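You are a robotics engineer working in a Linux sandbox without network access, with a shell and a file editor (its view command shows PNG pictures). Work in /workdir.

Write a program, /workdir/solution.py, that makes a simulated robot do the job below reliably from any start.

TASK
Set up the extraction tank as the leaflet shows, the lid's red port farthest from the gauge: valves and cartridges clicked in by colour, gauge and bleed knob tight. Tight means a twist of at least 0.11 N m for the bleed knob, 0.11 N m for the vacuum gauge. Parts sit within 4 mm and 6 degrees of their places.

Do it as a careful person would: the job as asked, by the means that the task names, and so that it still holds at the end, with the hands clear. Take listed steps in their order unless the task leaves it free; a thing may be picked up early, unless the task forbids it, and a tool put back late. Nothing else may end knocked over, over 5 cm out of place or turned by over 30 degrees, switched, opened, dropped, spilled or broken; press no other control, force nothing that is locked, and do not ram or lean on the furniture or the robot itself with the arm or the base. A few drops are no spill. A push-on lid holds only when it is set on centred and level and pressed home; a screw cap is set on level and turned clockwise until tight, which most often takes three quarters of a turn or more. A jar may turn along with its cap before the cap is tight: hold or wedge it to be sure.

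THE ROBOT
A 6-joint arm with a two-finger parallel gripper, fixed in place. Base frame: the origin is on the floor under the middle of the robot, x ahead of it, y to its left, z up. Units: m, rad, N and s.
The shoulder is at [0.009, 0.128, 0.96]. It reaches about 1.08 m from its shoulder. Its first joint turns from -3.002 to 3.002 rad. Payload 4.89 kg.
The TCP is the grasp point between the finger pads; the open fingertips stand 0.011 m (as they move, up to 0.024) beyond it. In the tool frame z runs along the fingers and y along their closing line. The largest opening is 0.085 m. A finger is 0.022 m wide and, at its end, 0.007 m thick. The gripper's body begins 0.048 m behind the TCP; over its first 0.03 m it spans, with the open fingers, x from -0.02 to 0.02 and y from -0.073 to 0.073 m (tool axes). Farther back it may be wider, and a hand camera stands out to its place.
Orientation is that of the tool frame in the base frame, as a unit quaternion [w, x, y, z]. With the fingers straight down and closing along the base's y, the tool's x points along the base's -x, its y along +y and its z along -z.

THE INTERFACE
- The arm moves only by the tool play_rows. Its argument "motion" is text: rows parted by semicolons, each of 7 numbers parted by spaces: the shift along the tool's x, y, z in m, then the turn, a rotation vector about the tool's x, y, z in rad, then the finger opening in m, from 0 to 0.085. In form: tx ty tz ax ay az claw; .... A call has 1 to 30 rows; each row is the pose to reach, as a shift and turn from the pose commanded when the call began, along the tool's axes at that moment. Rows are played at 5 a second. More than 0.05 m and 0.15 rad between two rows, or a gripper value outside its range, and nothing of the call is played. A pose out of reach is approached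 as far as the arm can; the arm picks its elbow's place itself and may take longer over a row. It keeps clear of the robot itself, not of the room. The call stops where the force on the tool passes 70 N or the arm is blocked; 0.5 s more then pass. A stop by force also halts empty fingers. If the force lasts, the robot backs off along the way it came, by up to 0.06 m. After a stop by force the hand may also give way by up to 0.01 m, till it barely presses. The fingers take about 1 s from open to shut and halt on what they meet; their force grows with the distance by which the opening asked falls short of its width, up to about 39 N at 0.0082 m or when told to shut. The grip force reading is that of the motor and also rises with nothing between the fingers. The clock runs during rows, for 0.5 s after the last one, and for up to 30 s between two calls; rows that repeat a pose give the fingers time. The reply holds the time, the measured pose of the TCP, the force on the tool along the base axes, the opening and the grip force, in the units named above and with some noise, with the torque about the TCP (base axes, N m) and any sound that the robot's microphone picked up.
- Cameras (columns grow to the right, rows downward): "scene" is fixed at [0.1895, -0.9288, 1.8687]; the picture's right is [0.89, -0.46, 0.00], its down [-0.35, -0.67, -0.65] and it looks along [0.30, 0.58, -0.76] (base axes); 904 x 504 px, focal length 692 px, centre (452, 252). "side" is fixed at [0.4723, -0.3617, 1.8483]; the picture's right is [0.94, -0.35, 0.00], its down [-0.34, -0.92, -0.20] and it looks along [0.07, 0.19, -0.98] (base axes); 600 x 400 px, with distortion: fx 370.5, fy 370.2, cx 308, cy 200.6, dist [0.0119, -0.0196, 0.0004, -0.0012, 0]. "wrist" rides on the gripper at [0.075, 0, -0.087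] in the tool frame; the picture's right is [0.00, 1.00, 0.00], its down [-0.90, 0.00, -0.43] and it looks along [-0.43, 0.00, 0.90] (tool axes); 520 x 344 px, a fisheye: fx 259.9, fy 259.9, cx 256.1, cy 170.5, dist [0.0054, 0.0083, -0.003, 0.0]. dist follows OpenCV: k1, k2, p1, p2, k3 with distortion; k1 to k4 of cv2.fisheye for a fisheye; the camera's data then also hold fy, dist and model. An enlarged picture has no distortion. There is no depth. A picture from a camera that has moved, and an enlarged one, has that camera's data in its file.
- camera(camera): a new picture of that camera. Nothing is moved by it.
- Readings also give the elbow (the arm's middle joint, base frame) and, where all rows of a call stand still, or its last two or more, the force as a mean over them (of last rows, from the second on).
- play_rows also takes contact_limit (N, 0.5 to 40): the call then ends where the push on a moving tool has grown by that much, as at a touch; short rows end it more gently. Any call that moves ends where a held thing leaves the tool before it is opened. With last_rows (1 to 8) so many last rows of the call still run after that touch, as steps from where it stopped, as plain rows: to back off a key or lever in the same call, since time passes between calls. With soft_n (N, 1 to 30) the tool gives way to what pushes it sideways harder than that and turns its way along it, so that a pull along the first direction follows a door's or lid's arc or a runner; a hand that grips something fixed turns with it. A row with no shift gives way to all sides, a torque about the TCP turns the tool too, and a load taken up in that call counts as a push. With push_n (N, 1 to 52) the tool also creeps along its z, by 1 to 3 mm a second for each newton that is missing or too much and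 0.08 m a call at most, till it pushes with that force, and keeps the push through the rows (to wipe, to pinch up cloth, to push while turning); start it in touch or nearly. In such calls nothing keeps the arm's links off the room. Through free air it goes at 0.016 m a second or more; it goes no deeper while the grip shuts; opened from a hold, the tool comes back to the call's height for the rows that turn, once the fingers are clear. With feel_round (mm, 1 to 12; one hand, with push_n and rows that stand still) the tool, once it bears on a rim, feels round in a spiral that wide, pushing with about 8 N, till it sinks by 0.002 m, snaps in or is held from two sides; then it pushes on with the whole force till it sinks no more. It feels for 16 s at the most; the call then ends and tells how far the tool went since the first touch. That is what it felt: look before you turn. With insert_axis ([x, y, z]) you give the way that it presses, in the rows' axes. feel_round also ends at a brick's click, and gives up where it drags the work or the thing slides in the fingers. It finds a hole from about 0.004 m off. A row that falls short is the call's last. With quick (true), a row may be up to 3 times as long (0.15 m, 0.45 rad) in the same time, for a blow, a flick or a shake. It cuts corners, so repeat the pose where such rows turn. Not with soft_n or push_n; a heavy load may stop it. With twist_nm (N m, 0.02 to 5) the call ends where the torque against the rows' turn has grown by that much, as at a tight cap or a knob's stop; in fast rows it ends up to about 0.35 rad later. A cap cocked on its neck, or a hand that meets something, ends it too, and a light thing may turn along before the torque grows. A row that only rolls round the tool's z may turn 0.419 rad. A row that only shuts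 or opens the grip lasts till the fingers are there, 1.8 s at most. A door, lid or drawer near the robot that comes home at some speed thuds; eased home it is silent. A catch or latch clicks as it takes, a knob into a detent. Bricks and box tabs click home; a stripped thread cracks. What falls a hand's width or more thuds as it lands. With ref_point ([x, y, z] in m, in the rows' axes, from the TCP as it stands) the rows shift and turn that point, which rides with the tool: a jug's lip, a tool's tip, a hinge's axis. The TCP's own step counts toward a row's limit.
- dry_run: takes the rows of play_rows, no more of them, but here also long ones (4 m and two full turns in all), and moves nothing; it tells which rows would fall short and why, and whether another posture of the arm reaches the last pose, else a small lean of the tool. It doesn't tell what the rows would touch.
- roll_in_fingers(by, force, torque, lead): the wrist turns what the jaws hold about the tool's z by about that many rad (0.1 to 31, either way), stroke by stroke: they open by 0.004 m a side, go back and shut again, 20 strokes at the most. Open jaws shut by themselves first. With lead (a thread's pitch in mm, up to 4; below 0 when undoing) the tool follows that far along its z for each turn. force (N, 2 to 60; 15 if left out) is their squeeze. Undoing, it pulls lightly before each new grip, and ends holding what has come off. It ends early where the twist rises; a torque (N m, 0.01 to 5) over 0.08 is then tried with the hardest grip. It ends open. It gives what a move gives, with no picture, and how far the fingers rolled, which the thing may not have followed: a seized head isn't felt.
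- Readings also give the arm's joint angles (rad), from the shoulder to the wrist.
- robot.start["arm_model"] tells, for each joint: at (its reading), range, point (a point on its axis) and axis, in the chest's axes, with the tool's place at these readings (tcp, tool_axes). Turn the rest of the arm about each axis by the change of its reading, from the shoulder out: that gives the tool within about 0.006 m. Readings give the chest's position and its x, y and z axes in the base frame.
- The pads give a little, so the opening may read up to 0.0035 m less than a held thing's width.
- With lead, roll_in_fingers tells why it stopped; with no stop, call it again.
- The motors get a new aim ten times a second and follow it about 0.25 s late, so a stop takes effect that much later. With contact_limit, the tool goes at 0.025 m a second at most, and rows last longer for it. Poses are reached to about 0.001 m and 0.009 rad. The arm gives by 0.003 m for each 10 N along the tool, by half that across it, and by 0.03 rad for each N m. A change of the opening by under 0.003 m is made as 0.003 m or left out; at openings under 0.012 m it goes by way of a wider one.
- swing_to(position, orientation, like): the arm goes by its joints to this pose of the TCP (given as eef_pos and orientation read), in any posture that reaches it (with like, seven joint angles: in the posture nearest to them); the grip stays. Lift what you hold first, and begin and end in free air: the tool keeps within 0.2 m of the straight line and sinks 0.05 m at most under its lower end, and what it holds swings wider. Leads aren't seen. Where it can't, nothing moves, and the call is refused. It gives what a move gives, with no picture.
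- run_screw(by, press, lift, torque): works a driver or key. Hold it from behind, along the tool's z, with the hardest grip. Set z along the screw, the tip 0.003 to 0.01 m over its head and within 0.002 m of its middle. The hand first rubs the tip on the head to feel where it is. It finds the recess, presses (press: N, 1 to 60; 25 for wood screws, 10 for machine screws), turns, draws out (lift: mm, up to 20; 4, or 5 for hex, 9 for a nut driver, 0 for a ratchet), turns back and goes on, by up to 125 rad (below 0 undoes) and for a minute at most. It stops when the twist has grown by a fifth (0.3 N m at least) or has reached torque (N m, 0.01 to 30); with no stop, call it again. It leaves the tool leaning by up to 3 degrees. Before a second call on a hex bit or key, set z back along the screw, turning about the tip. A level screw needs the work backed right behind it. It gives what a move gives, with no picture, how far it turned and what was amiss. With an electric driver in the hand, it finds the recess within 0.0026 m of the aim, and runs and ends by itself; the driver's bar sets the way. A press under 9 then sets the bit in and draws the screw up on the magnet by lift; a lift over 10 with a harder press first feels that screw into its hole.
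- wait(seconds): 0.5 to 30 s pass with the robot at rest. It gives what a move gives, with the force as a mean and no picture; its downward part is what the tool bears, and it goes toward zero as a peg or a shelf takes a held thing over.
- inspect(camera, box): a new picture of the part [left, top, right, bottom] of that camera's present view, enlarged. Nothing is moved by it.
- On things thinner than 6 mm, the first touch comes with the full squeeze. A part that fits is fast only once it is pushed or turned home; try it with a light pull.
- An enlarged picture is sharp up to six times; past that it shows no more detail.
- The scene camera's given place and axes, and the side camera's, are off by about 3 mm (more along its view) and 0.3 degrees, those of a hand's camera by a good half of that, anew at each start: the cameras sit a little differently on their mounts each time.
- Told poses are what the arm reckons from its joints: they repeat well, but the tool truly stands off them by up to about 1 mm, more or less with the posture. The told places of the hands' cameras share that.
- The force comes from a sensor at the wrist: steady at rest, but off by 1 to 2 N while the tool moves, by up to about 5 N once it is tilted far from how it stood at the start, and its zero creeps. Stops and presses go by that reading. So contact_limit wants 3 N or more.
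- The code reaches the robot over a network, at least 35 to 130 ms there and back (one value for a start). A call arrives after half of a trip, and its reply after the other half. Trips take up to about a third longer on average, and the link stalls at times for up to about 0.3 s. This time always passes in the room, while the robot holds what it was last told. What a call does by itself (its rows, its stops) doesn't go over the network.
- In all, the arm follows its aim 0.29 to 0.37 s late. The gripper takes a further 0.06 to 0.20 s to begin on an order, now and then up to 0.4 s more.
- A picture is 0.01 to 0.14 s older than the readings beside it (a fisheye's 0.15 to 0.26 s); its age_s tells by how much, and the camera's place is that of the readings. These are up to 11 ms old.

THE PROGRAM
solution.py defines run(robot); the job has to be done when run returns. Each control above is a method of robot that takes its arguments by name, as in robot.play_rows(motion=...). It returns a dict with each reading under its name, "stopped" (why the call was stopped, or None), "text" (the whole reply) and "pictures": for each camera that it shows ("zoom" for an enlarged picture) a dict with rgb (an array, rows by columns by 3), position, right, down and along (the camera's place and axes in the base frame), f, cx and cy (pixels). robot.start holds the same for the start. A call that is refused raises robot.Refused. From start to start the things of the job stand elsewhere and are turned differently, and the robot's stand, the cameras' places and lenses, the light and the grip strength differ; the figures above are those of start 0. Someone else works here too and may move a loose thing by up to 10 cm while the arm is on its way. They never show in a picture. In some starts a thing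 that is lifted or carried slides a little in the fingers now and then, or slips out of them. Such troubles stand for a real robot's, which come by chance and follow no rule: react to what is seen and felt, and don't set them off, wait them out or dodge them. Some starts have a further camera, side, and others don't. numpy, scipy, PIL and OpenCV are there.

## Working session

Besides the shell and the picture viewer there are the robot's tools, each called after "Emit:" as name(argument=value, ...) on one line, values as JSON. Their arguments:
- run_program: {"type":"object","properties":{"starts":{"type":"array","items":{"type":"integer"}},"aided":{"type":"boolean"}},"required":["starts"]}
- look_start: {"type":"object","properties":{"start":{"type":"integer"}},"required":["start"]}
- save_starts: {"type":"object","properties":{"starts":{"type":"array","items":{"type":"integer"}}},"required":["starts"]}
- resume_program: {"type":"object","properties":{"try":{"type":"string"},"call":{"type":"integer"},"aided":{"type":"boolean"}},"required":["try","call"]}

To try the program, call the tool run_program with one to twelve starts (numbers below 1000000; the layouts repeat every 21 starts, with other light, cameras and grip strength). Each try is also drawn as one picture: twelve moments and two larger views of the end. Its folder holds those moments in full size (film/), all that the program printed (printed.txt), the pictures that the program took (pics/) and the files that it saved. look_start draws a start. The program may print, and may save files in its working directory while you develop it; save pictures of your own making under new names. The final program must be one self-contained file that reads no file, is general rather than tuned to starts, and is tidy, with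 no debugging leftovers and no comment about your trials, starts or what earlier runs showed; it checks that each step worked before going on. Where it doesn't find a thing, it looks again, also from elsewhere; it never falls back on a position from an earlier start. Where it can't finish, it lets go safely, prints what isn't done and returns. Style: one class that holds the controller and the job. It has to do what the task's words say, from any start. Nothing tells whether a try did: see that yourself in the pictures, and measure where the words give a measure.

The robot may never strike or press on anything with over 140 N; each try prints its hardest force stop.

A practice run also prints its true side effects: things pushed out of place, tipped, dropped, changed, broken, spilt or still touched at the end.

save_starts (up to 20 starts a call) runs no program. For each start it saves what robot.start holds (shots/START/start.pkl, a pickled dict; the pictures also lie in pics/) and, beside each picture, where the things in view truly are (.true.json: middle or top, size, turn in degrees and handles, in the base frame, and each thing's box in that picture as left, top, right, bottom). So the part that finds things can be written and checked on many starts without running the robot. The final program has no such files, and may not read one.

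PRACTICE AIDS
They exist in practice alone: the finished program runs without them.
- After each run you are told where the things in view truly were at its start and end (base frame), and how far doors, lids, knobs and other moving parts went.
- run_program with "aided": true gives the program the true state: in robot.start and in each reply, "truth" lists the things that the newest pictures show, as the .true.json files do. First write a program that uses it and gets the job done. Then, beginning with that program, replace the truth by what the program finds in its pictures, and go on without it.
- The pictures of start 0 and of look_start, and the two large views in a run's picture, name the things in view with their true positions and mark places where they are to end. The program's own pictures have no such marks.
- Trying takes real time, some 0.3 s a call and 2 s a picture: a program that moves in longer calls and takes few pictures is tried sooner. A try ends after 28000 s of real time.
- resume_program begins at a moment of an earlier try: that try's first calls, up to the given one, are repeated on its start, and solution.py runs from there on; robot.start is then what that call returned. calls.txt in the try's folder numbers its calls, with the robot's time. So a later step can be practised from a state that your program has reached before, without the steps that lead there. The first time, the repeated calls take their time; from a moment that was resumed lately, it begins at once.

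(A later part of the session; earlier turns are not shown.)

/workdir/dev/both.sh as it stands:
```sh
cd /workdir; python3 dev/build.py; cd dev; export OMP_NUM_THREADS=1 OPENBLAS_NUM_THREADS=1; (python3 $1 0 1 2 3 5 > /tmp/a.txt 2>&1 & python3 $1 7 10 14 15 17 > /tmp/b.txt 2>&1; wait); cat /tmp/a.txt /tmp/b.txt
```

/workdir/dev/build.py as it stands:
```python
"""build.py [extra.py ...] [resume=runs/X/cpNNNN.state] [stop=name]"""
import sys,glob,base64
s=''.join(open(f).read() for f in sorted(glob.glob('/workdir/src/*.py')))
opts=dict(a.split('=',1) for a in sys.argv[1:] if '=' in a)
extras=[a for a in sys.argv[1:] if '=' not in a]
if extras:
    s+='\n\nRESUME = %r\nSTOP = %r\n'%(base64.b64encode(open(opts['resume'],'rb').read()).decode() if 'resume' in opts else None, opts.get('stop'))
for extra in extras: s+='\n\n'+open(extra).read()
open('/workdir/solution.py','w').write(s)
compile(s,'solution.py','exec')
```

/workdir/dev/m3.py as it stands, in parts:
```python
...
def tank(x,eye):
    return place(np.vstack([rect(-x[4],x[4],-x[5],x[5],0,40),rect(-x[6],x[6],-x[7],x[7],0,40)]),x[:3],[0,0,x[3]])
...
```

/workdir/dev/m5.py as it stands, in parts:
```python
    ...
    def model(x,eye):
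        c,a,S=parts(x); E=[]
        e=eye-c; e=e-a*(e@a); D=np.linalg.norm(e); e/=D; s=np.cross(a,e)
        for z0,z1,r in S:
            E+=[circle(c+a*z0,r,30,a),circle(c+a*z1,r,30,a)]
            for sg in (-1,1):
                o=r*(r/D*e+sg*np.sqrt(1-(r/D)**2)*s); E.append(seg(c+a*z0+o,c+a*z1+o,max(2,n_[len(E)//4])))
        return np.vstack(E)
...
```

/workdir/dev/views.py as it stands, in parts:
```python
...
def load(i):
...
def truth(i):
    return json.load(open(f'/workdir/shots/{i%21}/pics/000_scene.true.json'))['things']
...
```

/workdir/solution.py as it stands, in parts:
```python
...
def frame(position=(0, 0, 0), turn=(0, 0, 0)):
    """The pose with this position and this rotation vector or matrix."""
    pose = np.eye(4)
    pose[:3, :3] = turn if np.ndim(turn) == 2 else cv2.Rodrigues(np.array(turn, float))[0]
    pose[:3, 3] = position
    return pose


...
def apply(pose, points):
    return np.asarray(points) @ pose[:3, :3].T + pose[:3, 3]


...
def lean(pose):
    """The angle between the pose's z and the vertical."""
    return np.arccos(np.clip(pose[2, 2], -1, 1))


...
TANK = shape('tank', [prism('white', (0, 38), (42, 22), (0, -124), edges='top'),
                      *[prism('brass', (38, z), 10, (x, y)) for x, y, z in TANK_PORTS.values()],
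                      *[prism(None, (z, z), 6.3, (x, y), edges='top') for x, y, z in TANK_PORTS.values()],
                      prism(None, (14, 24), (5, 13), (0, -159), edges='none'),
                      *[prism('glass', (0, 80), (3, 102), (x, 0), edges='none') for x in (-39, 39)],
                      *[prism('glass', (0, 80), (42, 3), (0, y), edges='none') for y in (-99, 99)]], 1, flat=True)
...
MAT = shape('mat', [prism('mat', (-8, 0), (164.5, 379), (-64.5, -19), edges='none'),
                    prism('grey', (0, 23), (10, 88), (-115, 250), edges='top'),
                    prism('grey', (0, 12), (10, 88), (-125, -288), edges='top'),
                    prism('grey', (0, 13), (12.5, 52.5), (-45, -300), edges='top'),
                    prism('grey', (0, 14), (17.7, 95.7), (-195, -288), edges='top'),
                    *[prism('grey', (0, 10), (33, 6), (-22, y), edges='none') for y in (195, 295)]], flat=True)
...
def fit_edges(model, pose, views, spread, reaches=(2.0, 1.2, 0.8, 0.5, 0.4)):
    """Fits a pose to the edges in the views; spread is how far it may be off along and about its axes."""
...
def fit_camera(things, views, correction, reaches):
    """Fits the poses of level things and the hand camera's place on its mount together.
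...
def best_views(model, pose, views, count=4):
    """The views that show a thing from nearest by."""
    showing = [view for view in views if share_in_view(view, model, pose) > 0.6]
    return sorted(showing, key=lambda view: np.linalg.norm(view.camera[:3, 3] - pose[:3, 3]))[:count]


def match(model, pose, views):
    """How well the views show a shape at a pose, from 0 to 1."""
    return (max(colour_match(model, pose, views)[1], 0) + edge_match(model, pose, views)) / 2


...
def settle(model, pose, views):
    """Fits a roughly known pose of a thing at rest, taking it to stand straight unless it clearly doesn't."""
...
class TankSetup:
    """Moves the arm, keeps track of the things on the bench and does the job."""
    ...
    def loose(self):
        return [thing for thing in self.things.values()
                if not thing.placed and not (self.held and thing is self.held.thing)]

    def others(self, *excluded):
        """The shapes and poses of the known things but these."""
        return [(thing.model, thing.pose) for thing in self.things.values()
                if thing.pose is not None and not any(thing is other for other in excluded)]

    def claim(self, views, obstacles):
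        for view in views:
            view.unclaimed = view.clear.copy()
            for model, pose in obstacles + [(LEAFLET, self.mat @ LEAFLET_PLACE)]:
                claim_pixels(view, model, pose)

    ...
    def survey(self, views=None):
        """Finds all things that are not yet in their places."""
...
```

```bash
cd /workdir; cat dev/t_det.py; cat dev/views.py | head -40
```

```text
from views import *
def tname(n):
    if n.startswith('vial ') and n!='vial holder': return 'collecting vial'
    return {'lid':'tank lid'}.get(n,n.replace(' valve',' flow valve'))
class R:
    def __init__(s,i): s.start=pickle.load(open(f'/workdir/shots/{i}/start.pkl','rb'))
def report(i,name,model,pose,q,dt):
    if pose is None: print(i,name,'NONE'); return
    c=apply(pose,model.middle); Q.append('%s%d'%(model.kind[:2],q*100))
    T=min([t for t in truth(i) if t['name']==tname(name)],key=lambda t:np.linalg.norm(c-t['centre']))
    e=(c-T['centre'])*1e3; tl=np.degrees(lean(pose))
    bad=np.linalg.norm(e)>4.5 or abs(tl-T.get('tilt',0))>6 
    if bad or VERB: print(i,name,'err',e.round(1),'tilt',round(tl),T.get('tilt'),'q',round(q,2),'t',round(dt,1),'BAD' if bad else '')
Q=[]
VERB='-v' in sys.argv
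for i in [int(a) for a in sys.argv[1:] if a[0]!='-'] or (0,1,2,3,5,7,10,14,15,17):
    mat,vs=load(i); job=TankSetup(R(i)); t0=time.time()
    sv=vs[:12]
    tank,q=settle(TANK,mat,best_views(TANK,mat,sv,4))
    T=Record(model=TANK,pose=tank); 
    c=fit_camera([T],vs[12:],frame(),(5,4,3,2,1.5,1,0.7,0.5)); c1=np.r_[c[:3,3],rotation_vector(c)]; y1=np.degrees(heading(T.pose))
    for v in vs: v.camera=v.told@c
    c=fit_camera([T],vs,c,(1.5,1,0.7,0.5,0.4)); c2=np.r_[c[:3,3],rotation_vector(c)]; y2=np.degrees(heading(T.pose))
    M=Record(model=MAT,pose=fit_edges(MAT,T.pose,sv,[0.003,0.003,0.003,1e-4,1e-4,0.02],(4,3,2,1.5,1)))
    c=fit_camera([T,M],vs,c,(1.5,1,0.7,0.5,0.4)); tank,mat=T.pose,M.pose; tot=np.r_[c[:3,3],rotation_vector(c)]
    if '-c' in sys.argv: print(i,'mat',(mat[:3,3]*1e3).round(1),round(np.degrees(heading(mat)),2),'tank',(tank[:3,3]*1e3).round(1),np.round([y1,y2,np.degrees(heading(tank))],2),'cal',(c1*1e3).round(1),(c2*1e3).round(1),(tot*1e3).round(1))
    if '-c' in sys.argv: continue
    for v in sv: blank(v,v.unclaimed,TANK,tank); blank(v,v.unclaimed,LEAFLET,mat@LEAFLET_PLACE)
    pickle.dump((c,tank,mat),open(f'/workdir/dev/cal{i}.pkl','wb'))
    region=(mat,(-0.3,-0.56),(0.16,0.48))
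    loose=[t for t in job.things.values() if t.name!='tank']
    identify(loose,sv,region)
    for th in loose: report(i,th.name,th.model,th.pose,getattr(th,'quality',0),0)
    print(i,'time',round(time.time()-t0),'q',' '.join(Q)); Q.clear()
    ims=[]
    for v in sv:
        im=u8(v).copy(); draw(im,v,MAT,mat,(255,255,0))
        for th in job.things.values():
            if th.pose is not None: draw(im,v,th.model,th.pose)
        ims.append(im)
    sheet(ims,f'/workdir/pics/det{i}.png',4,520)
import sys,pickle,glob,json,time; sys.path.insert(0,'/workdir')
from solution import *
def load(i):
    f=sorted(glob.glob(f'/workdir/runs/*_start{i}/views.pkl'))[-1]
    d=pickle.load(open(f,'rb')); out=[]
    for v in d['views']:
        c=v['told']
        w=make_view(dict(rgb=v['rgb'],position=c[:3,3],right=c[:3,0],down=c[:3,1],along=c[:3,2],f=v['f'],cx=v['centre'][0]+.5,cy=v['centre'][1]+.5),v['pixel']*v['f'])
        w.clear=v['clear']; w.tool=v['tool']; w.inner=cv2.erode(w.clear,np.ones((9,9),np.uint8),borderValue=0); w.unclaimed=w.clear.copy()
        out.append(w)
    return d['mat'],out
def truth(i):
    return json.load(open(f'/workdir/shots/{i%21}/pics/000_scene.true.json'))['things']
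def sheet(ims,out,cols,size):
    ims=[cv2.resize(im,(size,size),interpolation=cv2.INTER_AREA) for im in ims]
    while len(ims)%cols: ims.append(0*ims[0])
    cv2.imwrite(out,np.vstack([np.hstack(ims[k:k+cols]) for k in range(0,len(ims),cols)])[...,::-1])
def u8(v): return (v.rgb*255).astype(np.uint8)
def draw(im,v,model,pose,col=(255,0,255)):
    e=visible_edges(model,apply(inverse(pose),v.camera[:3,3]),1.5*MM)
    for p in project(v,apply(pose,e[:,:3])):
        x,y=np.round(p).astype(int)
        if 0<=x<im.shape[1] and 0<=y<im.shape[0]: im[y,x]=col
if __name__=='__main__':
    mat,vs=load(int(sys.argv[1]))
    ims=[]
    for v in vs:
        im=u8(v).copy(); cs=cv2.findContours(1-v.clear,cv2.RETR_EXTERNAL,cv2.CHAIN_APPROX_SIMPLE)[0]; cv2.drawContours(im,cs,-1,(255,0,0),1); ims.append(im)
        print(im.shape,round(v.f),v.told[:3,3].round(3))
    sheet(ims,'/workdir/pics/v.png',4,380)
```

```bash
cd /workdir; cat > dev/t_det.py <<'EOF'
from views import *
import solution
solution.log=lambda *a: None
TankSetup.note=lambda *a,**k: None
def tname(n):
    if n.startswith('vial ') and n!='vial holder': return 'collecting vial'
    return {'lid':'tank lid'}.get(n,n.replace(' valve',' flow valve'))
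class R:
    def __init__(s,i): s.start=pickle.load(open(f'/workdir/shots/{i}/start.pkl','rb'))
for i in [int(a) for a in sys.argv[1:]]:
    mat,vs=load(i); job=TankSetup(R(i)); t0=time.time(); sv=vs[:12]
    job.tank.pose,q=settle(TANK,mat,best_views(TANK,mat,sv,4)); job.tank.placed=True
    c=fit_camera([job.tank],vs[12:],frame(),(5,4,3,2,1.5,1,0.7,0.5))
    c=fit_camera([job.tank],vs,c,(1.5,1,0.7,0.5,0.4))
    job.mat=fit_edges(MAT,job.tank.pose,sv,[0.004,0.004,0.004,1e-4,1e-4,0.02],(4,3,2,1.5,1))
    job.surveys=1
    job.survey(sv); Q=[]
    for th in job.loose():
        if th.pose is None: print(i,th.name,'NONE'); continue
        cc=apply(th.pose,th.model.middle)
        T=min([t for t in truth(i) if t['name']==tname(th.name)],key=lambda t:np.linalg.norm(cc-t['centre']))
        e=(cc-T['centre'])*1e3; tl=np.degrees(lean(th.pose))
        job.claim(sv,job.others(th)); Q.append('%s%d'%(th.model.kind[:2],100*match(th.model,th.pose,best_views(th.model,th.pose,sv))))
        if np.linalg.norm(e)>4.5 or abs(tl-T.get('tilt',0))>6: print(i,th.name,'BAD err',e.round(1),'tilt',round(tl),T.get('tilt'))
    print(i,'time',round(time.time()-t0),'tank %.2f'%q,' '.join(Q))
EOF
time bash dev/both.sh t_det.py
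```

```text
0 time 39 tank 0.63 li83 ho88 ga68 ca78 ca69 ca76 ca77 vi45 vi42 vi32 vi30 kn80 va81 va71 va80 va74
1 time 44 tank 0.64 li86 ho91 ga79 ca83 ca72 ca87 ca82 vi42 vi41 vi40 vi37 kn61 va72 va65 va80 va82
2 time 59 tank 0.63 li86 ho92 ga81 ca70 ca89 ca86 ca77 vi45 vi42 vi37 vi28 kn78 va71 va74 va81 va55
3 time 47 tank 0.63 li86 ho91 ga73 ca73 ca73 ca79 ca83 vi35 vi36 vi38 vi38 kn57 va69 va70 va87 va67
5 time 58 tank 0.68 li83 ho96 ga74 ca73 ca64 ca80 ca78 vi44 vi38 vi37 vi26 kn62 va76 va84 va77 va66
7 bleed knob BAD err [  0.3   0.8 -13.7] tilt 7 180
7 time 41 tank 0.69 li86 ho95 ga76 ca80 ca77 ca89 ca83 vi39 vi41 vi33 vi36 kn79 va67 va76 va80 va79
10 time 44 tank 0.61 li87 ho92 ga66 ca73 ca78 ca80 ca70 vi32 vi32 vi31 vi27 kn65 va67 va78 va84 va79
14 time 57 tank 0.76 li85 ho87 ga81 ca88 ca79 ca86 ca80 vi47 vi41 vi37 vi34 kn64 va80 va79 va87 va59
15 time 46 tank 0.61 li87 ho87 ga75 ca81 ca81 ca83 ca80 vi64 vi35 vi34 vi30 kn75 va68 va72 va81 va69
17 time 62 tank 0.73 li87 ho91 ga61 ca85 ca73 ca81 ca85 vi46 vi46 vi29 vi24 kn74 va82 va87 va84 va71
real	4m14.920s
user	8m16.923s
sys	0m2.776s
```

```bash
cd /workdir && ls && wc -l src/*.py
```

```text
dev
pics
runs
shots
solution.py
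src
start0
  264 src/a_head.py
  440 src/b_vision.py
  109 src/bb_grips.py
  248 src/c_control.py
  163 src/d_job.py
  219 src/e_hand.py
  306 src/f_steps.py
 1749 total
```

```bash
cd /workdir && cat src/f_steps.py
```

```text
    # ------------------------------------------------------------ checking the tank

    def seat_of(self, thing):
        """The pose in which a thing is to end."""
        kind, first_word = thing.model.kind, thing.name.split()[0]
        if kind in ('knob', 'gauge'):
            return self.tank.pose @ frame(np.array(TANK_PORTS[thing.name]) * MM - 0.01 * Z)
        if kind in ('holder', 'lid'):
            return self.tank.pose @ frame((0.03 if kind == 'holder' else 0.09) * Z)
        if kind == 'vial':
            return self.holder.pose @ frame((0, VIAL_HOLES[thing.name] * MM, -0.02))
        return self.lid.pose @ frame((0, LID_PORTS[first_word] * MM, -0.02 if kind == 'valve' else 0.007))

    def look_down(self, radius=0.085, distance=0.22):
        """Pictures of both halves of the tank from above."""
        halves = [apply(self.tank.pose, (0, y, 0.085)) for y in (-0.07, 0.07)]
        halves.sort(key=lambda point: np.linalg.norm(point - self.tool[:3, 3]))
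        return [self.view_from(point, radius, distance) for point in halves]

    def mask(self, views, kinds):
        """Copies of the views, without the things of these kinds that are in their places."""
        copies = [Record(**{**vars(view), 'inner': view.inner.copy(), 'unclaimed': view.clear.copy()}) for view in views]
        for view, thing in itertools.product(copies, self.things.values()):
            if thing.placed and thing.model.kind in kinds:
                blank(view, view.inner, thing.model, thing.pose)
                blank(view, view.unclaimed, thing.model, thing.pose)
        return copies

    def follow_tank(self):
        """Measures the tank anew, with all that sits on it, as it may have slid; gives the views."""
        for radius, distance, reach in ((0.085, 0.22, 0.025), (0.2, 0.36, 0.11), (0.085, 0.22, 0.025)):
            views = self.look_down(radius, distance)
            base = self.lid if self.lid.placed else self.tank
            if base is self.lid:
                pose, quality = settle(LID, base.pose, self.mask(views, ('valve', 'cartridge')))
                if quality > 0.4 and (lean(pose) > 0.025 or pose[2, 3] - self.tank.pose[2, 3] > 0.094):
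                    self.note('LID OFF', self.lid, pose, quality, views, base.pose)
                pose = frame(np.r_[pose[:2, 3], base.pose[2, 3]], heading(pose) * Z)
            else:
                pose, quality = fit_rim(base.pose, self.mask(views, ('knob', 'gauge')), reach)
            self.note('follow', Record(name=base.name, model=LID if base is self.lid else RIM), pose, quality, views, base.pose)
            if quality > 0.4:
                shift = pose @ inverse(base.pose)
                for thing in self.things.values():
                    if thing.placed:
                        thing.pose = shift @ thing.pose
                if reach < 0.1:
                    return views
        raise Trouble('the tank is no longer where it was')

    def sits(self, thing, pose, slack=0.0):
        """Whether a pose is a thing's place, or that up to some slack above it."""
        local = inverse(self.seat_of(thing)) @ pose
        is_turned = thing is self.lid and abs(heading(local)) > 0.1
        return (np.linalg.norm(local[:2, 3]) < 4 * MM and -4 * MM < local[2, 3] < 4 * MM + slack
                and lean(pose) < (0.03 if thing.model.flat else 0.08 + 6 * slack) and not is_turned)

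    def is_seen_seated(self, thing, views):
        """Whether the views show a thing in its place; if so, its pose is brought up to date."""
        model, seat = thing.model, self.seat_of(thing)
        above = {'holder': ('vial',), 'lid': ('valve', 'cartridge')}.get(model.kind, ())
        views = [view for view in self.mask(views, above) if share_in_view(view, model, seat) > 0.3]
        if model.flat:
            pose, quality = settle(model, seat @ frame(turn=np.pi * Z * (thing.pose[:3, 0] @ seat[:3, 0] < 0)), views)
        else:
            pose = fit_edges(model, seat, views, [0.001, 0.001, 0.001, 0.02, 0.02, 1e-4], (1.5, 1, 0.6))
            quality = match(model, pose, views)
        self.note('confirm', thing, pose, quality, views, seat)
        if quality < model.least or not self.sits(thing, pose):
            return False
        thing.pose = pose if model.flat else seat
        return True

    # ------------------------------------------------------------ the steps of the leaflet

    def screwing_hand(self, thing):
        """How far the fingers may turn to either side at a port, and the tool's pose by that angle
        and by the height that the thread has yet to go."""
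        is_gauge = thing.model.kind == 'gauge'
        grip = frame((0.032 if is_gauge else 0.015) * Z, np.pi * Y) @ frame(-fingertip(2 * thing.model.grip[0]) * Z)
        middle = min((self.seat_of(thing) @ frame(turn=side * np.pi / 2 * Z) @ grip for side in (1, -1)),
                     key=lambda tool: abs(self.posture(tool).roll))
        return 0.42 if is_gauge else 0.7, lambda angle, height: raised(middle, max(height, 0)) @ frame(turn=angle * Z)

    def start_thread(self, thing):
        """Sets the knob or the gauge on its port and turns it until the thread holds it."""
        seat = self.seat_of(thing)
        swing, tool_at = self.screwing_hand(thing)
        lowest_foot = 0.03 if thing.model.kind == 'gauge' else 0.012
        plan = self.fetch(thing, [seat], lambda grip: 0.0 if grip.angle == 0 and grip.foot > lowest_foot else None)
        height = self.lower(frame(seat[:3, 3], heading(tool_at(-swing, 0) @ plan.in_hand) * Z), 0.01)
        for _ in range(3):
            if not 0.001 < height < 0.014:
                break
            start = self.aim
            self.play([start @ frame(share * 2 * swing * THREAD_LEAD * Z, share * 2 * swing * Z)
                       for share in np.linspace(0, 1, 12)], twist_nm=0.1)
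            self.play([raised(self.aim, 0.0025)] * 6)
            pull = plan.idle_force[2] - self.force[2]
            self.play([raised(self.aim, -0.0025)] * 3)
            self.note(f'pull {pull:.1f}', thing)
            if pull > 2.5:
                thing.placed = True
                self.let_go(plan.grip.width + 0.007)
                thing.pose = raised(seat, height - 2 * swing * THREAD_LEAD)
                return
            self.glide(raised(start, 0.002))
            self.feel_round(2)
            self.ease_off()
            self.glide(raised(self.tool, 0.001))
            self.creep(raised(self.tool, -0.012))
            height = self.height_over(seat)
        raise Trouble(f'the thread of the {thing.name} did not take')

    def tighten(self, thing):
        """Screws the knob or the gauge down, stroke by stroke, until the wrist feels it tight."""
        swing, tool_at = self.screwing_hand(thing)
        wide = 2 * thing.model.grip[0] + 0.007
        height = thing.pose[2, 3] - self.seat_of(thing)[2, 3]
        angles = np.linspace(-swing, swing, int(2 * swing / 0.135) + 2)
        self.opening = wide
        self.travel(tool_at(swing, height + 0.02))
        self.home_in(tool_at(swing, height + 0.02))
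        if self.descend(tool_at(swing, height)) > 4.5 * MM:
            raise Trouble(f'the fingers met something at the {thing.name}')
        angle, idle, twists = swing, [], []
        for _ in range(80):
            back = [tool_at(step, height) for step in (angle, *angles[angles <= angle][::-1], -swing, -swing)]
            self.play(back, [wide] * (len(back) - 2) + [0.0] * 2)
            if abs(self.width + 0.007 - wide) > 0.004:
                raise Trouble(f'the fingers did not find the {thing.name} on its port')
            idle.append(self.reply['torque'][2])
            angle = swing
            if not self.play([tool_at(step, height - (step + swing) * THREAD_LEAD) for step in angles], twist_nm=0.07):
                angle = heading(inverse(tool_at(0, 0)) @ self.tool)
                twists = twists[-1:]
                while angle < swing + 0.05 and not self.is_tight(twists):
                    angle += 0.02
                    self.play([tool_at(angle, height - (angle + swing) * THREAD_LEAD)] * 2)
                    twists.append(self.reply['torque'][2] - np.mean(idle[-10:]))
                self.note(f'twists {np.round(twists, 2)} h {height * 1e3:.1f} n {len(idle)}', thing)
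            height -= (angle + swing) * THREAD_LEAD
            if self.is_tight(twists) or height < -0.005:
                break
        self.set_opening(wide)
        self.glide(raised(self.tool, 0.03), step=0.01)
        thing.pose = raised(self.seat_of(thing), max(height, 0))
        if not self.is_tight(twists) or height > 0.003:
            raise Trouble(f'the {thing.name} did not come tight')
        self.follow_tank()

    @staticmethod
    def is_tight(twists):
        return len(twists) > 0 and (twists[-1] > 2 * TIGHT or len(twists) > 2 and np.mean(twists[-3:]) > 1.35 * TIGHT)

    def set_in(self, thing):
        """Lowers the holder, a vial or the lid into its place."""
        seat, kind = self.seat_of(thing), thing.model.kind
        goals = [seat, seat @ frame(turn=np.pi * Z)] if kind == 'holder' else [seat]
        plan = self.fetch(thing, goals, lambda grip: 0.0 if abs(grip.angle) < 0.3 else None)
        depth = {'holder': 0.072, 'vial': 0.02, 'lid': 0.008}[kind]
        margin = min(0.45 * depth, 0.007)
        if margin < self.lower(plan.goal, depth) < depth + 4 * MM:
            self.feel_round(4)
            self.descend(self.tool_for(raised(plan.goal, -0.003)))
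            self.note('felt %.1f' % (1e3 * self.height_over(plan.goal)), self.held.thing)
        if self.height_over(plan.goal) > margin:
            raise Trouble(f'the {thing.name} did not go into its place')
        self.let_go(plan.give.opening)
        thing.placed = True

    def look_over(self, thing):
        """Makes sure by sight that the holder, a vial or the lid sits in its place."""
        views = self.follow_tank()
        if thing.model.kind == 'vial':
            self.is_seen_seated(self.holder, views)
        if not self.is_seen_seated(thing, views):
            thing.placed = False
            raise Trouble(f'the {thing.name} does not sit in its place')

    def plug_in(self, thing):
        """Sticks a valve into its port of the lid, or a cartridge into its valve."""
        stem = thing.model.prisms[0].high

        def rise(grip):
            needed = max(stem + 0.0015 - grip.foot, 0.0)
            return needed if needed <= (0.01 if thing.model.kind == 'valve' else 0) else None

        plan = self.fetch(thing, [self.seat_of(thing)], rise)
        if self.lower(plan.goal, stem, plan.rise) > stem + 3 * MM:
            raise Trouble(f'the {thing.name} met something above its place')
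        entered = 0.017 if thing.model.kind == 'valve' else 0.0082
        if self.bear_down((6, 9)) > entered:
            self.feel_round(4)
        self.bear_down((9, 12))
        if self.bear_down((15,), gives_way=False) > entered:
            raise Trouble(f'the {thing.name} did not go into its place')
        if not plan.rise:
            self.bear_down(range(20, 60, 4), gives_way=False)
        self.note('stuck %.1f' % (1e3 * self.height_over(plan.goal)), thing)
        self.let_go(plan.give.opening)
        thing.placed = True

    def pressing_hand(self, point):
        """The tool's pose, leaning no more than the arm's reach asks for, whose shut fingertips rest on a point."""
        outward = self.posture(frame(point, np.pi * Y)).outward
        facing = frame(point, np.arctan2(outward[1], outward[0]) * Z)
        for tilt in np.arange(0, 0.7, 0.1):
            edge = np.array([0, 0.007 * (tilt > 0), fingertip(0.0)])
            tool = facing @ frame(turn=-tilt * Y) @ frame(turn=np.pi / 2 * Z) @ frame(turn=np.pi * Y) @ frame(-edge)
            if self.reachable(raised(tool, 0.04)):
                break
        return tool

    def press_home(self, thing):
        """Presses a valve or a cartridge with the shut fingertips, ever harder, until it clicks."""
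        seat, stem = self.seat_of(thing), thing.model.prisms[0].high
        tool = self.pressing_hand(apply(seat, thing.model.corners[:, 2].max() * Z))
        self.travel(raised(tool, stem + 0.008))
        self.set_opening(0.0)
        self.home_in(raised(tool, stem + 0.008))
        self.descend(raised(tool, -0.004))
        thing.placed = -0.003 < self.tool[2, 3] - tool[2, 3] < stem
        self.note('press touch %.1f' % (1e3 * (self.tool[2, 3] - tool[2, 3])), thing)
        if not thing.placed:
            raise Trouble(f'the {thing.name} does not stand in its place')
        for depth in np.arange(0.002, 0.018, 0.003):
            self.play(self.line(self.aim, raised(tool, -depth), 0.0015) + [raised(tool, -depth)] * 2, contact_limit=40)
            self.note('press %.0f %.1f' % (1e3 * depth, 1e3 * (self.tool[2, 3] - tool[2, 3])), thing)
            if self.has_clicked or self.force[2] > 48:
                break
        thing.placed = self.has_clicked or -0.004 < self.tool[2, 3] - tool[2, 3] < 0.001
        self.glide(raised(self.tool, 0.04), step=0.01)
        if not thing.placed:
            raise Trouble(f'the {thing.name} did not click in')
        thing.pose = seat
        self.follow_tank()

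    def do_step(self, thing):
        """Puts a thing in its place, unless it is there already, and finishes that step."""
        kind, self.has_clicked = thing.model.kind, False
        place, finish = ((self.start_thread, self.tighten) if kind in ('knob', 'gauge') else
                         (self.plug_in, self.press_home) if kind in ('valve', 'cartridge') else
                         (self.set_in, self.look_over))
        if not thing.placed:
            self.locate(thing)
            slack = 0.0 if place == self.set_in else thing.model.prisms[0].high - 0.005
            thing.placed = self.sits(thing, thing.pose, slack)
        if not thing.placed:
            place(thing)
        finish(thing)
        thing.done = True

    def undone(self):
        """The things still to do, in the leaflet's order. Among those of one kind, the ones that
        gave trouble come last, and the highest first, as they are most in the way of the others."""
        things = [thing for thing in self.things.values() if thing is not self.tank and not thing.done]
        return sorted(things, key=lambda thing: (ORDER.index(thing.model.kind), thing.troubles // 2,
                                                 0 if thing.pose is None else -self.top(thing)))

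    def look_at_cartridges(self):
        """Takes up again any cartridge that is not seen in its place."""
        views = [self.view_from(apply(self.lid.pose, (0, y, 0.045)), 0.09, 0.28, tilt=0.75) for y in (-0.03, 0.03)]
        for thing in self.things.values():
            if thing.model.kind == 'cartridge' and thing.done and not self.is_seen_seated(thing, views):
                thing.placed = thing.done = False
                thing.troubles += 1

    def work(self):
        """Does the steps of the leaflet, going on from a clear state whenever one goes wrong."""
        if self.mat is None:
            self.survey(self.find_tank())
        is_upset = False
        while undone := self.undone():
            if undone[0].troubles >= self.TRIES:
                raise Trouble(f'the {undone[0].name} could not be put in its place')
            try:
                if is_upset:
                    self.recover()
                    self.follow_tank()
                is_upset = False
                self.do_step(undone[0])
                if len(undone) == 1 or undone[0].model.kind == 'cartridge' and not self.has_clicked:
                    self.look_at_cartridges()
            except (Trouble, self.robot.Refused) as trouble:
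                self.note(f'TROUBLE {trouble}')
                undone[0].troubles += 1
                is_upset = True

    def run(self):
        """Does the job, leaves the hand empty and clear, and tells how it went."""
        try:
            self.work()
        except (Trouble, self.robot.Refused) as trouble:
            print(f'Stopped: {trouble}.')
        if self.mat is not None:
            with contextlib.suppress(Trouble, self.robot.Refused):
                self.recover()
                self.glide(self.drawn_in(raised(self.tool, 0.05)))
        names = ', '.join(thing.name for thing in self.undone())
        print(f'Not done: {names}.' if names else 'The tank is set up.')


def run(robot):
    TankSetup(robot).run()
```

```bash
cd /workdir && cat src/e_hand.py
```

```text
    # ------------------------------------------------------------ taking and carrying

    def creep(self, target, limit=4.0):
        """Moves slowly to a pose, but only up to a touch; gives the distance that is left."""
        self.glide(target, step=0.003, contact_limit=limit)
        return np.linalg.norm(target[:3, 3] - self.tool[:3, 3])

    def descend(self, target):
        """Creeps down to a pose, going on after a stop until the tool is there or gets no further."""
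        left = self.creep(target)
        while left > 4.5 * MM:
            before, left = left, self.creep(target)
            if left > before - MM:
                break
        return left

    def ease_off(self):
        """Stops pushing."""
        self.play([self.tool] * 2)

    def holding(self):
        if self.held is None:
            return False
        least = 0.0025 if self.held.grip.angle is None else self.held.grip.width - 0.0035
        return least < self.width < self.held.grip.width + 0.0025

    def check_hold(self):
        if not self.holding():
            raise Trouble(f'the {self.held.thing.name} is not between the fingers')

    def take(self, plan):
        """Grips a thing as planned and lifts it."""
        thing, model = plan.thing, plan.thing.model
        self.opening = plan.take.opening
        self.travel(raised(plan.take.tool, 0.03))
        views = [self.picture(apply(thing.pose, model.middle), model.size + 0.012)]
        self.claim(views, self.others(thing))
        pose = self.refit_at_rest(thing, views)
        quality = match(model, pose, views)
        self.note('late', thing, pose, quality, views, thing.pose)
        if quality < 0.6 * model.least:
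            thing.pose = None
            raise Trouble(f'the {thing.name} is no longer where it was')
        target = pose @ inverse(thing.pose) @ plan.take.tool
        thing.pose = target @ plan.in_hand
        self.home_in(raised(target, 0.028))
        if self.descend(target) > 2.5 * MM and self.creep(target) > 2.5 * MM:
            raise Trouble(f'the fingers met something beside the {thing.name}')
        if self.reply['stopped']:
            self.glide(raised(self.tool, MM))
        plan.in_hand = centred(inverse(self.tool) @ thing.pose, plan.grip)
        self.held = plan
        self.set_opening(0.0)
        self.note('closed', thing)
        self.check_hold()
        if self.creep(raised(self.tool, 0.025), 10) > 5 * MM:
            raise Trouble(f'the {thing.name} did not come up')
        self.check_hold()
        thing.pose = None

    def refit_at_rest(self, thing, views):
        """A thing's pose after it may have rolled or rocked a little."""
        if thing.model.flat or is_standing(thing.pose):
            return thing.pose
        start = spun(thing.pose, 1)[0]
        pose = fit_edges(thing.model, start, views, [2e-4, 0.002, 2e-4, 0.05, 0.003, 1e-4], (3, 2, 1.2, 0.8, 0.5))
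        return pose @ inverse(start) @ thing.pose

    def check_in_hand(self):
        """Measures how the held thing sits between the fingers."""
        self.check_hold()
        held, model = self.held, self.held.thing.model
        pose = self.tool @ held.in_hand
        views = [self.picture(apply(pose, model.middle), model.size + 0.012)]
        held.idle_force = self.force
        fitted = pose if held.grip.angle is None else fit_held(model, pose, views)
        self.note('in hand', held.thing, fitted, match(model, fitted, views), views, pose)
        held.in_hand = inverse(self.tool) @ fitted

    def tool_for(self, pose):
        """The tool's pose that brings the held thing to a pose."""
        return pose @ inverse(self.held.in_hand)

    def lower(self, goal, depth, rise=0.0):
        """Carries the held thing over a goal that lies at a depth and lowers it up to a touch,
        or to a rise above the goal; gives how high above the goal it then is."""
        self.travel(self.tool_for(raised(goal, depth + 0.015)))
        self.check_in_hand()
        self.home_in(self.tool_for(raised(goal, depth + 0.005)))
        self.descend(self.tool_for(raised(goal, rise or -0.003)))
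        self.check_hold()
        self.note('lowered %.1f' % (1e3 * self.height_over(goal)), self.held.thing)
        return self.height_over(goal)

    def height_over(self, goal):
        return (self.tool @ self.held.in_hand)[2, 3] - goal[2, 3]

    def feel_round(self, radius):
        """Feels round with the held thing, pushing lightly downwards, until it sinks in."""
        down = [round(-value, 4) for value in self.tool[2, :3]]
        self.play([self.aim] * 8, push_n=6, insert_axis=down, feel_round=radius)
        self.check_hold()

    def bear_down(self, loads, gives_way=True):
        """Pushes the held thing down with one load after the other, until it clicks or is as low as
        planned; gives how high above its goal it then is.

        The hand either gives way to the sides, or keeps its line so that the thing can't tip over.
        """
        held = self.held
        self.pause()
        start = self.tool
        for load in loads:
            if self.has_clicked or self.height_over(held.goal) < held.rise + 0.3 * MM:
                break
            axes = self.tool[:3, :3]
            shift = axes @ (self.GIVE * ((self.force - held.idle_force - load * Z) @ axes))
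            if not gives_way:
                shift[:2] = start[:2, 3] - self.tool[:2, 3]
            self.play([frame(share * shift) @ self.aim for share in (0.5, 1)], contact_limit=40)
            self.pause()
            self.note('bear %d h %.1f dF %s' % (load, 1e3 * self.height_over(held.goal), (self.force - held.idle_force).round(1)), held.thing)
        self.check_hold()
        return self.height_over(held.goal)

    def let_go(self, opening):
        """Opens the fingers and draws them up; notes where the thing was left."""
        self.ease_off()
        self.held.thing.pose = self.tool @ self.held.in_hand
        self.held = None
        self.set_opening(opening)
        self.glide(raised(self.tool, 0.03), step=0.01)

    # ------------------------------------------------------------ making room

    def resting_poses(self, thing, upright):
        """Poses, upright or lying, in which a thing has the most room on the robot's side of the mat."""
        model = thing.model
        ground = relief(self.mat, self.others(thing))
        room = MM * cv2.distanceTransform(np.uint8(np.abs(ground.heights[1]) < MM), cv2.DIST_L2, 5)
        places = level_grid((-0.2, -0.36), (-0.06, 0.34), 0.005).reshape(-1, 1, 3)
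        is_on_its_head = thing.pose is not None and thing.pose[2, 2] < -0.8
        headings = (0, np.pi) if upright else (0, -0.7, 0.7) + (-1.6, 1.6, np.pi) * bool(is_on_its_head)
        turns = [frame(turn=angle * Z) @ frame(turn=(0 if upright else -np.pi / 2) * Y) for angle in headings]
        poses = []
        for pose in (turn @ frame(-model.middle) for turn in turns):
            corners = apply(pose, model.corners)
            cells = np.int32(((places + corners)[..., :2] - RELIEF_CORNER) / MM)
            merit = np.minimum(room[cells[..., 0], cells[..., 1]].min(1), 0.06)
            merit -= 0.03 * np.linalg.norm(places[:, 0] - (-0.15, 0, 0), axis=1)
            poses.append(self.mat @ frame(places[merit.argmax(), 0] - corners[:, 2].min() * Z) @ pose)
        return poses

    def set_down(self, goal):
        self.lower(goal, 0.0)
        self.let_go(self.held.give.opening)

    def restage(self, thing):
        """Moves a thing to a free spot, upright if it has to be and can be; tells whether there was a way."""
        model = thing.model
        grips = across_grips(model)
        ways = [(True, grips)] * (model.kind not in ('valve', 'cartridge'))
        ways += [(False, grips), (False, rough_grips(model))] * (not model.flat)
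        for upright, grips in ways:
            if plan := self.plan(thing, self.resting_poses(thing, upright), grips):
                self.note(f'restage upright={upright} angle={plan.grip.angle}', thing)
                self.take(plan)
                self.set_down(plan.goal)
                return True
        return False

    def make_room(self, thing):
        """Moves a thing that can't be taken as needed to a free spot, or else what lies nearest to it."""
        if self.restage(thing):
            return
        middle = apply(thing.pose, thing.model.middle)
        gaps = [(np.linalg.norm(apply(other.pose, other.model.corners) - middle, axis=1).min(), other)
                for other in self.loose() if other is not thing and other.pose is not None]
        for gap, other in sorted(gaps, key=lambda pair: pair[0]):
            if gap < 0.07 and self.examine(other) and self.restage(other):
                return
        raise Trouble(f'there is no room for the fingers at the {thing.name}')

    def fetch(self, thing, goals, rise):
        """Takes a thing in such a way that it can be brought to one of the goals."""
        for _ in range(5):
            if plan := self.plan(thing, goals, across_grips(thing.model), rise):
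                self.note(f'plan angle={np.degrees(plan.grip.angle):.0f} firm={plan.grip.firmness:.1f} foot={plan.grip.foot * 1e3:.1f} rise={plan.rise * 1e3:.1f} merit={plan.merit:.1f} open={plan.take.opening * 1e3:.1f}', thing)
                self.take(plan)
                return plan
            self.make_room(thing)
            self.locate(thing)
        raise Trouble(f'the {thing.name} could not be taken')

    def put_away(self):
        """Sets the held thing down on a free spot that suits its grip, or else where it came from."""
        held, thing = self.held, self.held.thing
        self.ease_off()
        if self.creep(raised(self.tool, 0.025), 8) > 5 * MM:
            raise Trouble(f'the {thing.name} did not come up')
        goals = self.resting_poses(thing, True) if thing.model.kind not in ('valve', 'cartridge') else []
        if not thing.model.flat:
            goals = [pose for goal in goals + self.resting_poses(thing, False) for pose in spun(goal, 72)]
        bare = relief(self.mat, self.others(thing))
        stances = [self.stance(bare, bare, self.tool_for(goal), held.grip.width, (0.003, 0.005)) for goal in goals]
        held.give = max(filter(None, stances), key=lambda stance: stance.merit, default=held.take)
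        self.set_down(held.give.tool @ held.in_hand)

    def recover(self):
        """Empties the hand and brings it up after a step went wrong."""
        if self.held and self.held.thing.pose is None and self.width > 0.0025:
            with contextlib.suppress(Trouble):
                self.put_away()
        if self.holding():
            self.let_go(self.held.give.opening)
        elif self.held:
            self.held = None
            self.set_opening(min(self.width + 0.013, self.WIDE))
        self.glide(raised(self.tool, max(self.ceiling() - self.lowest(self.tool), 0.01)), step=0.01)
```

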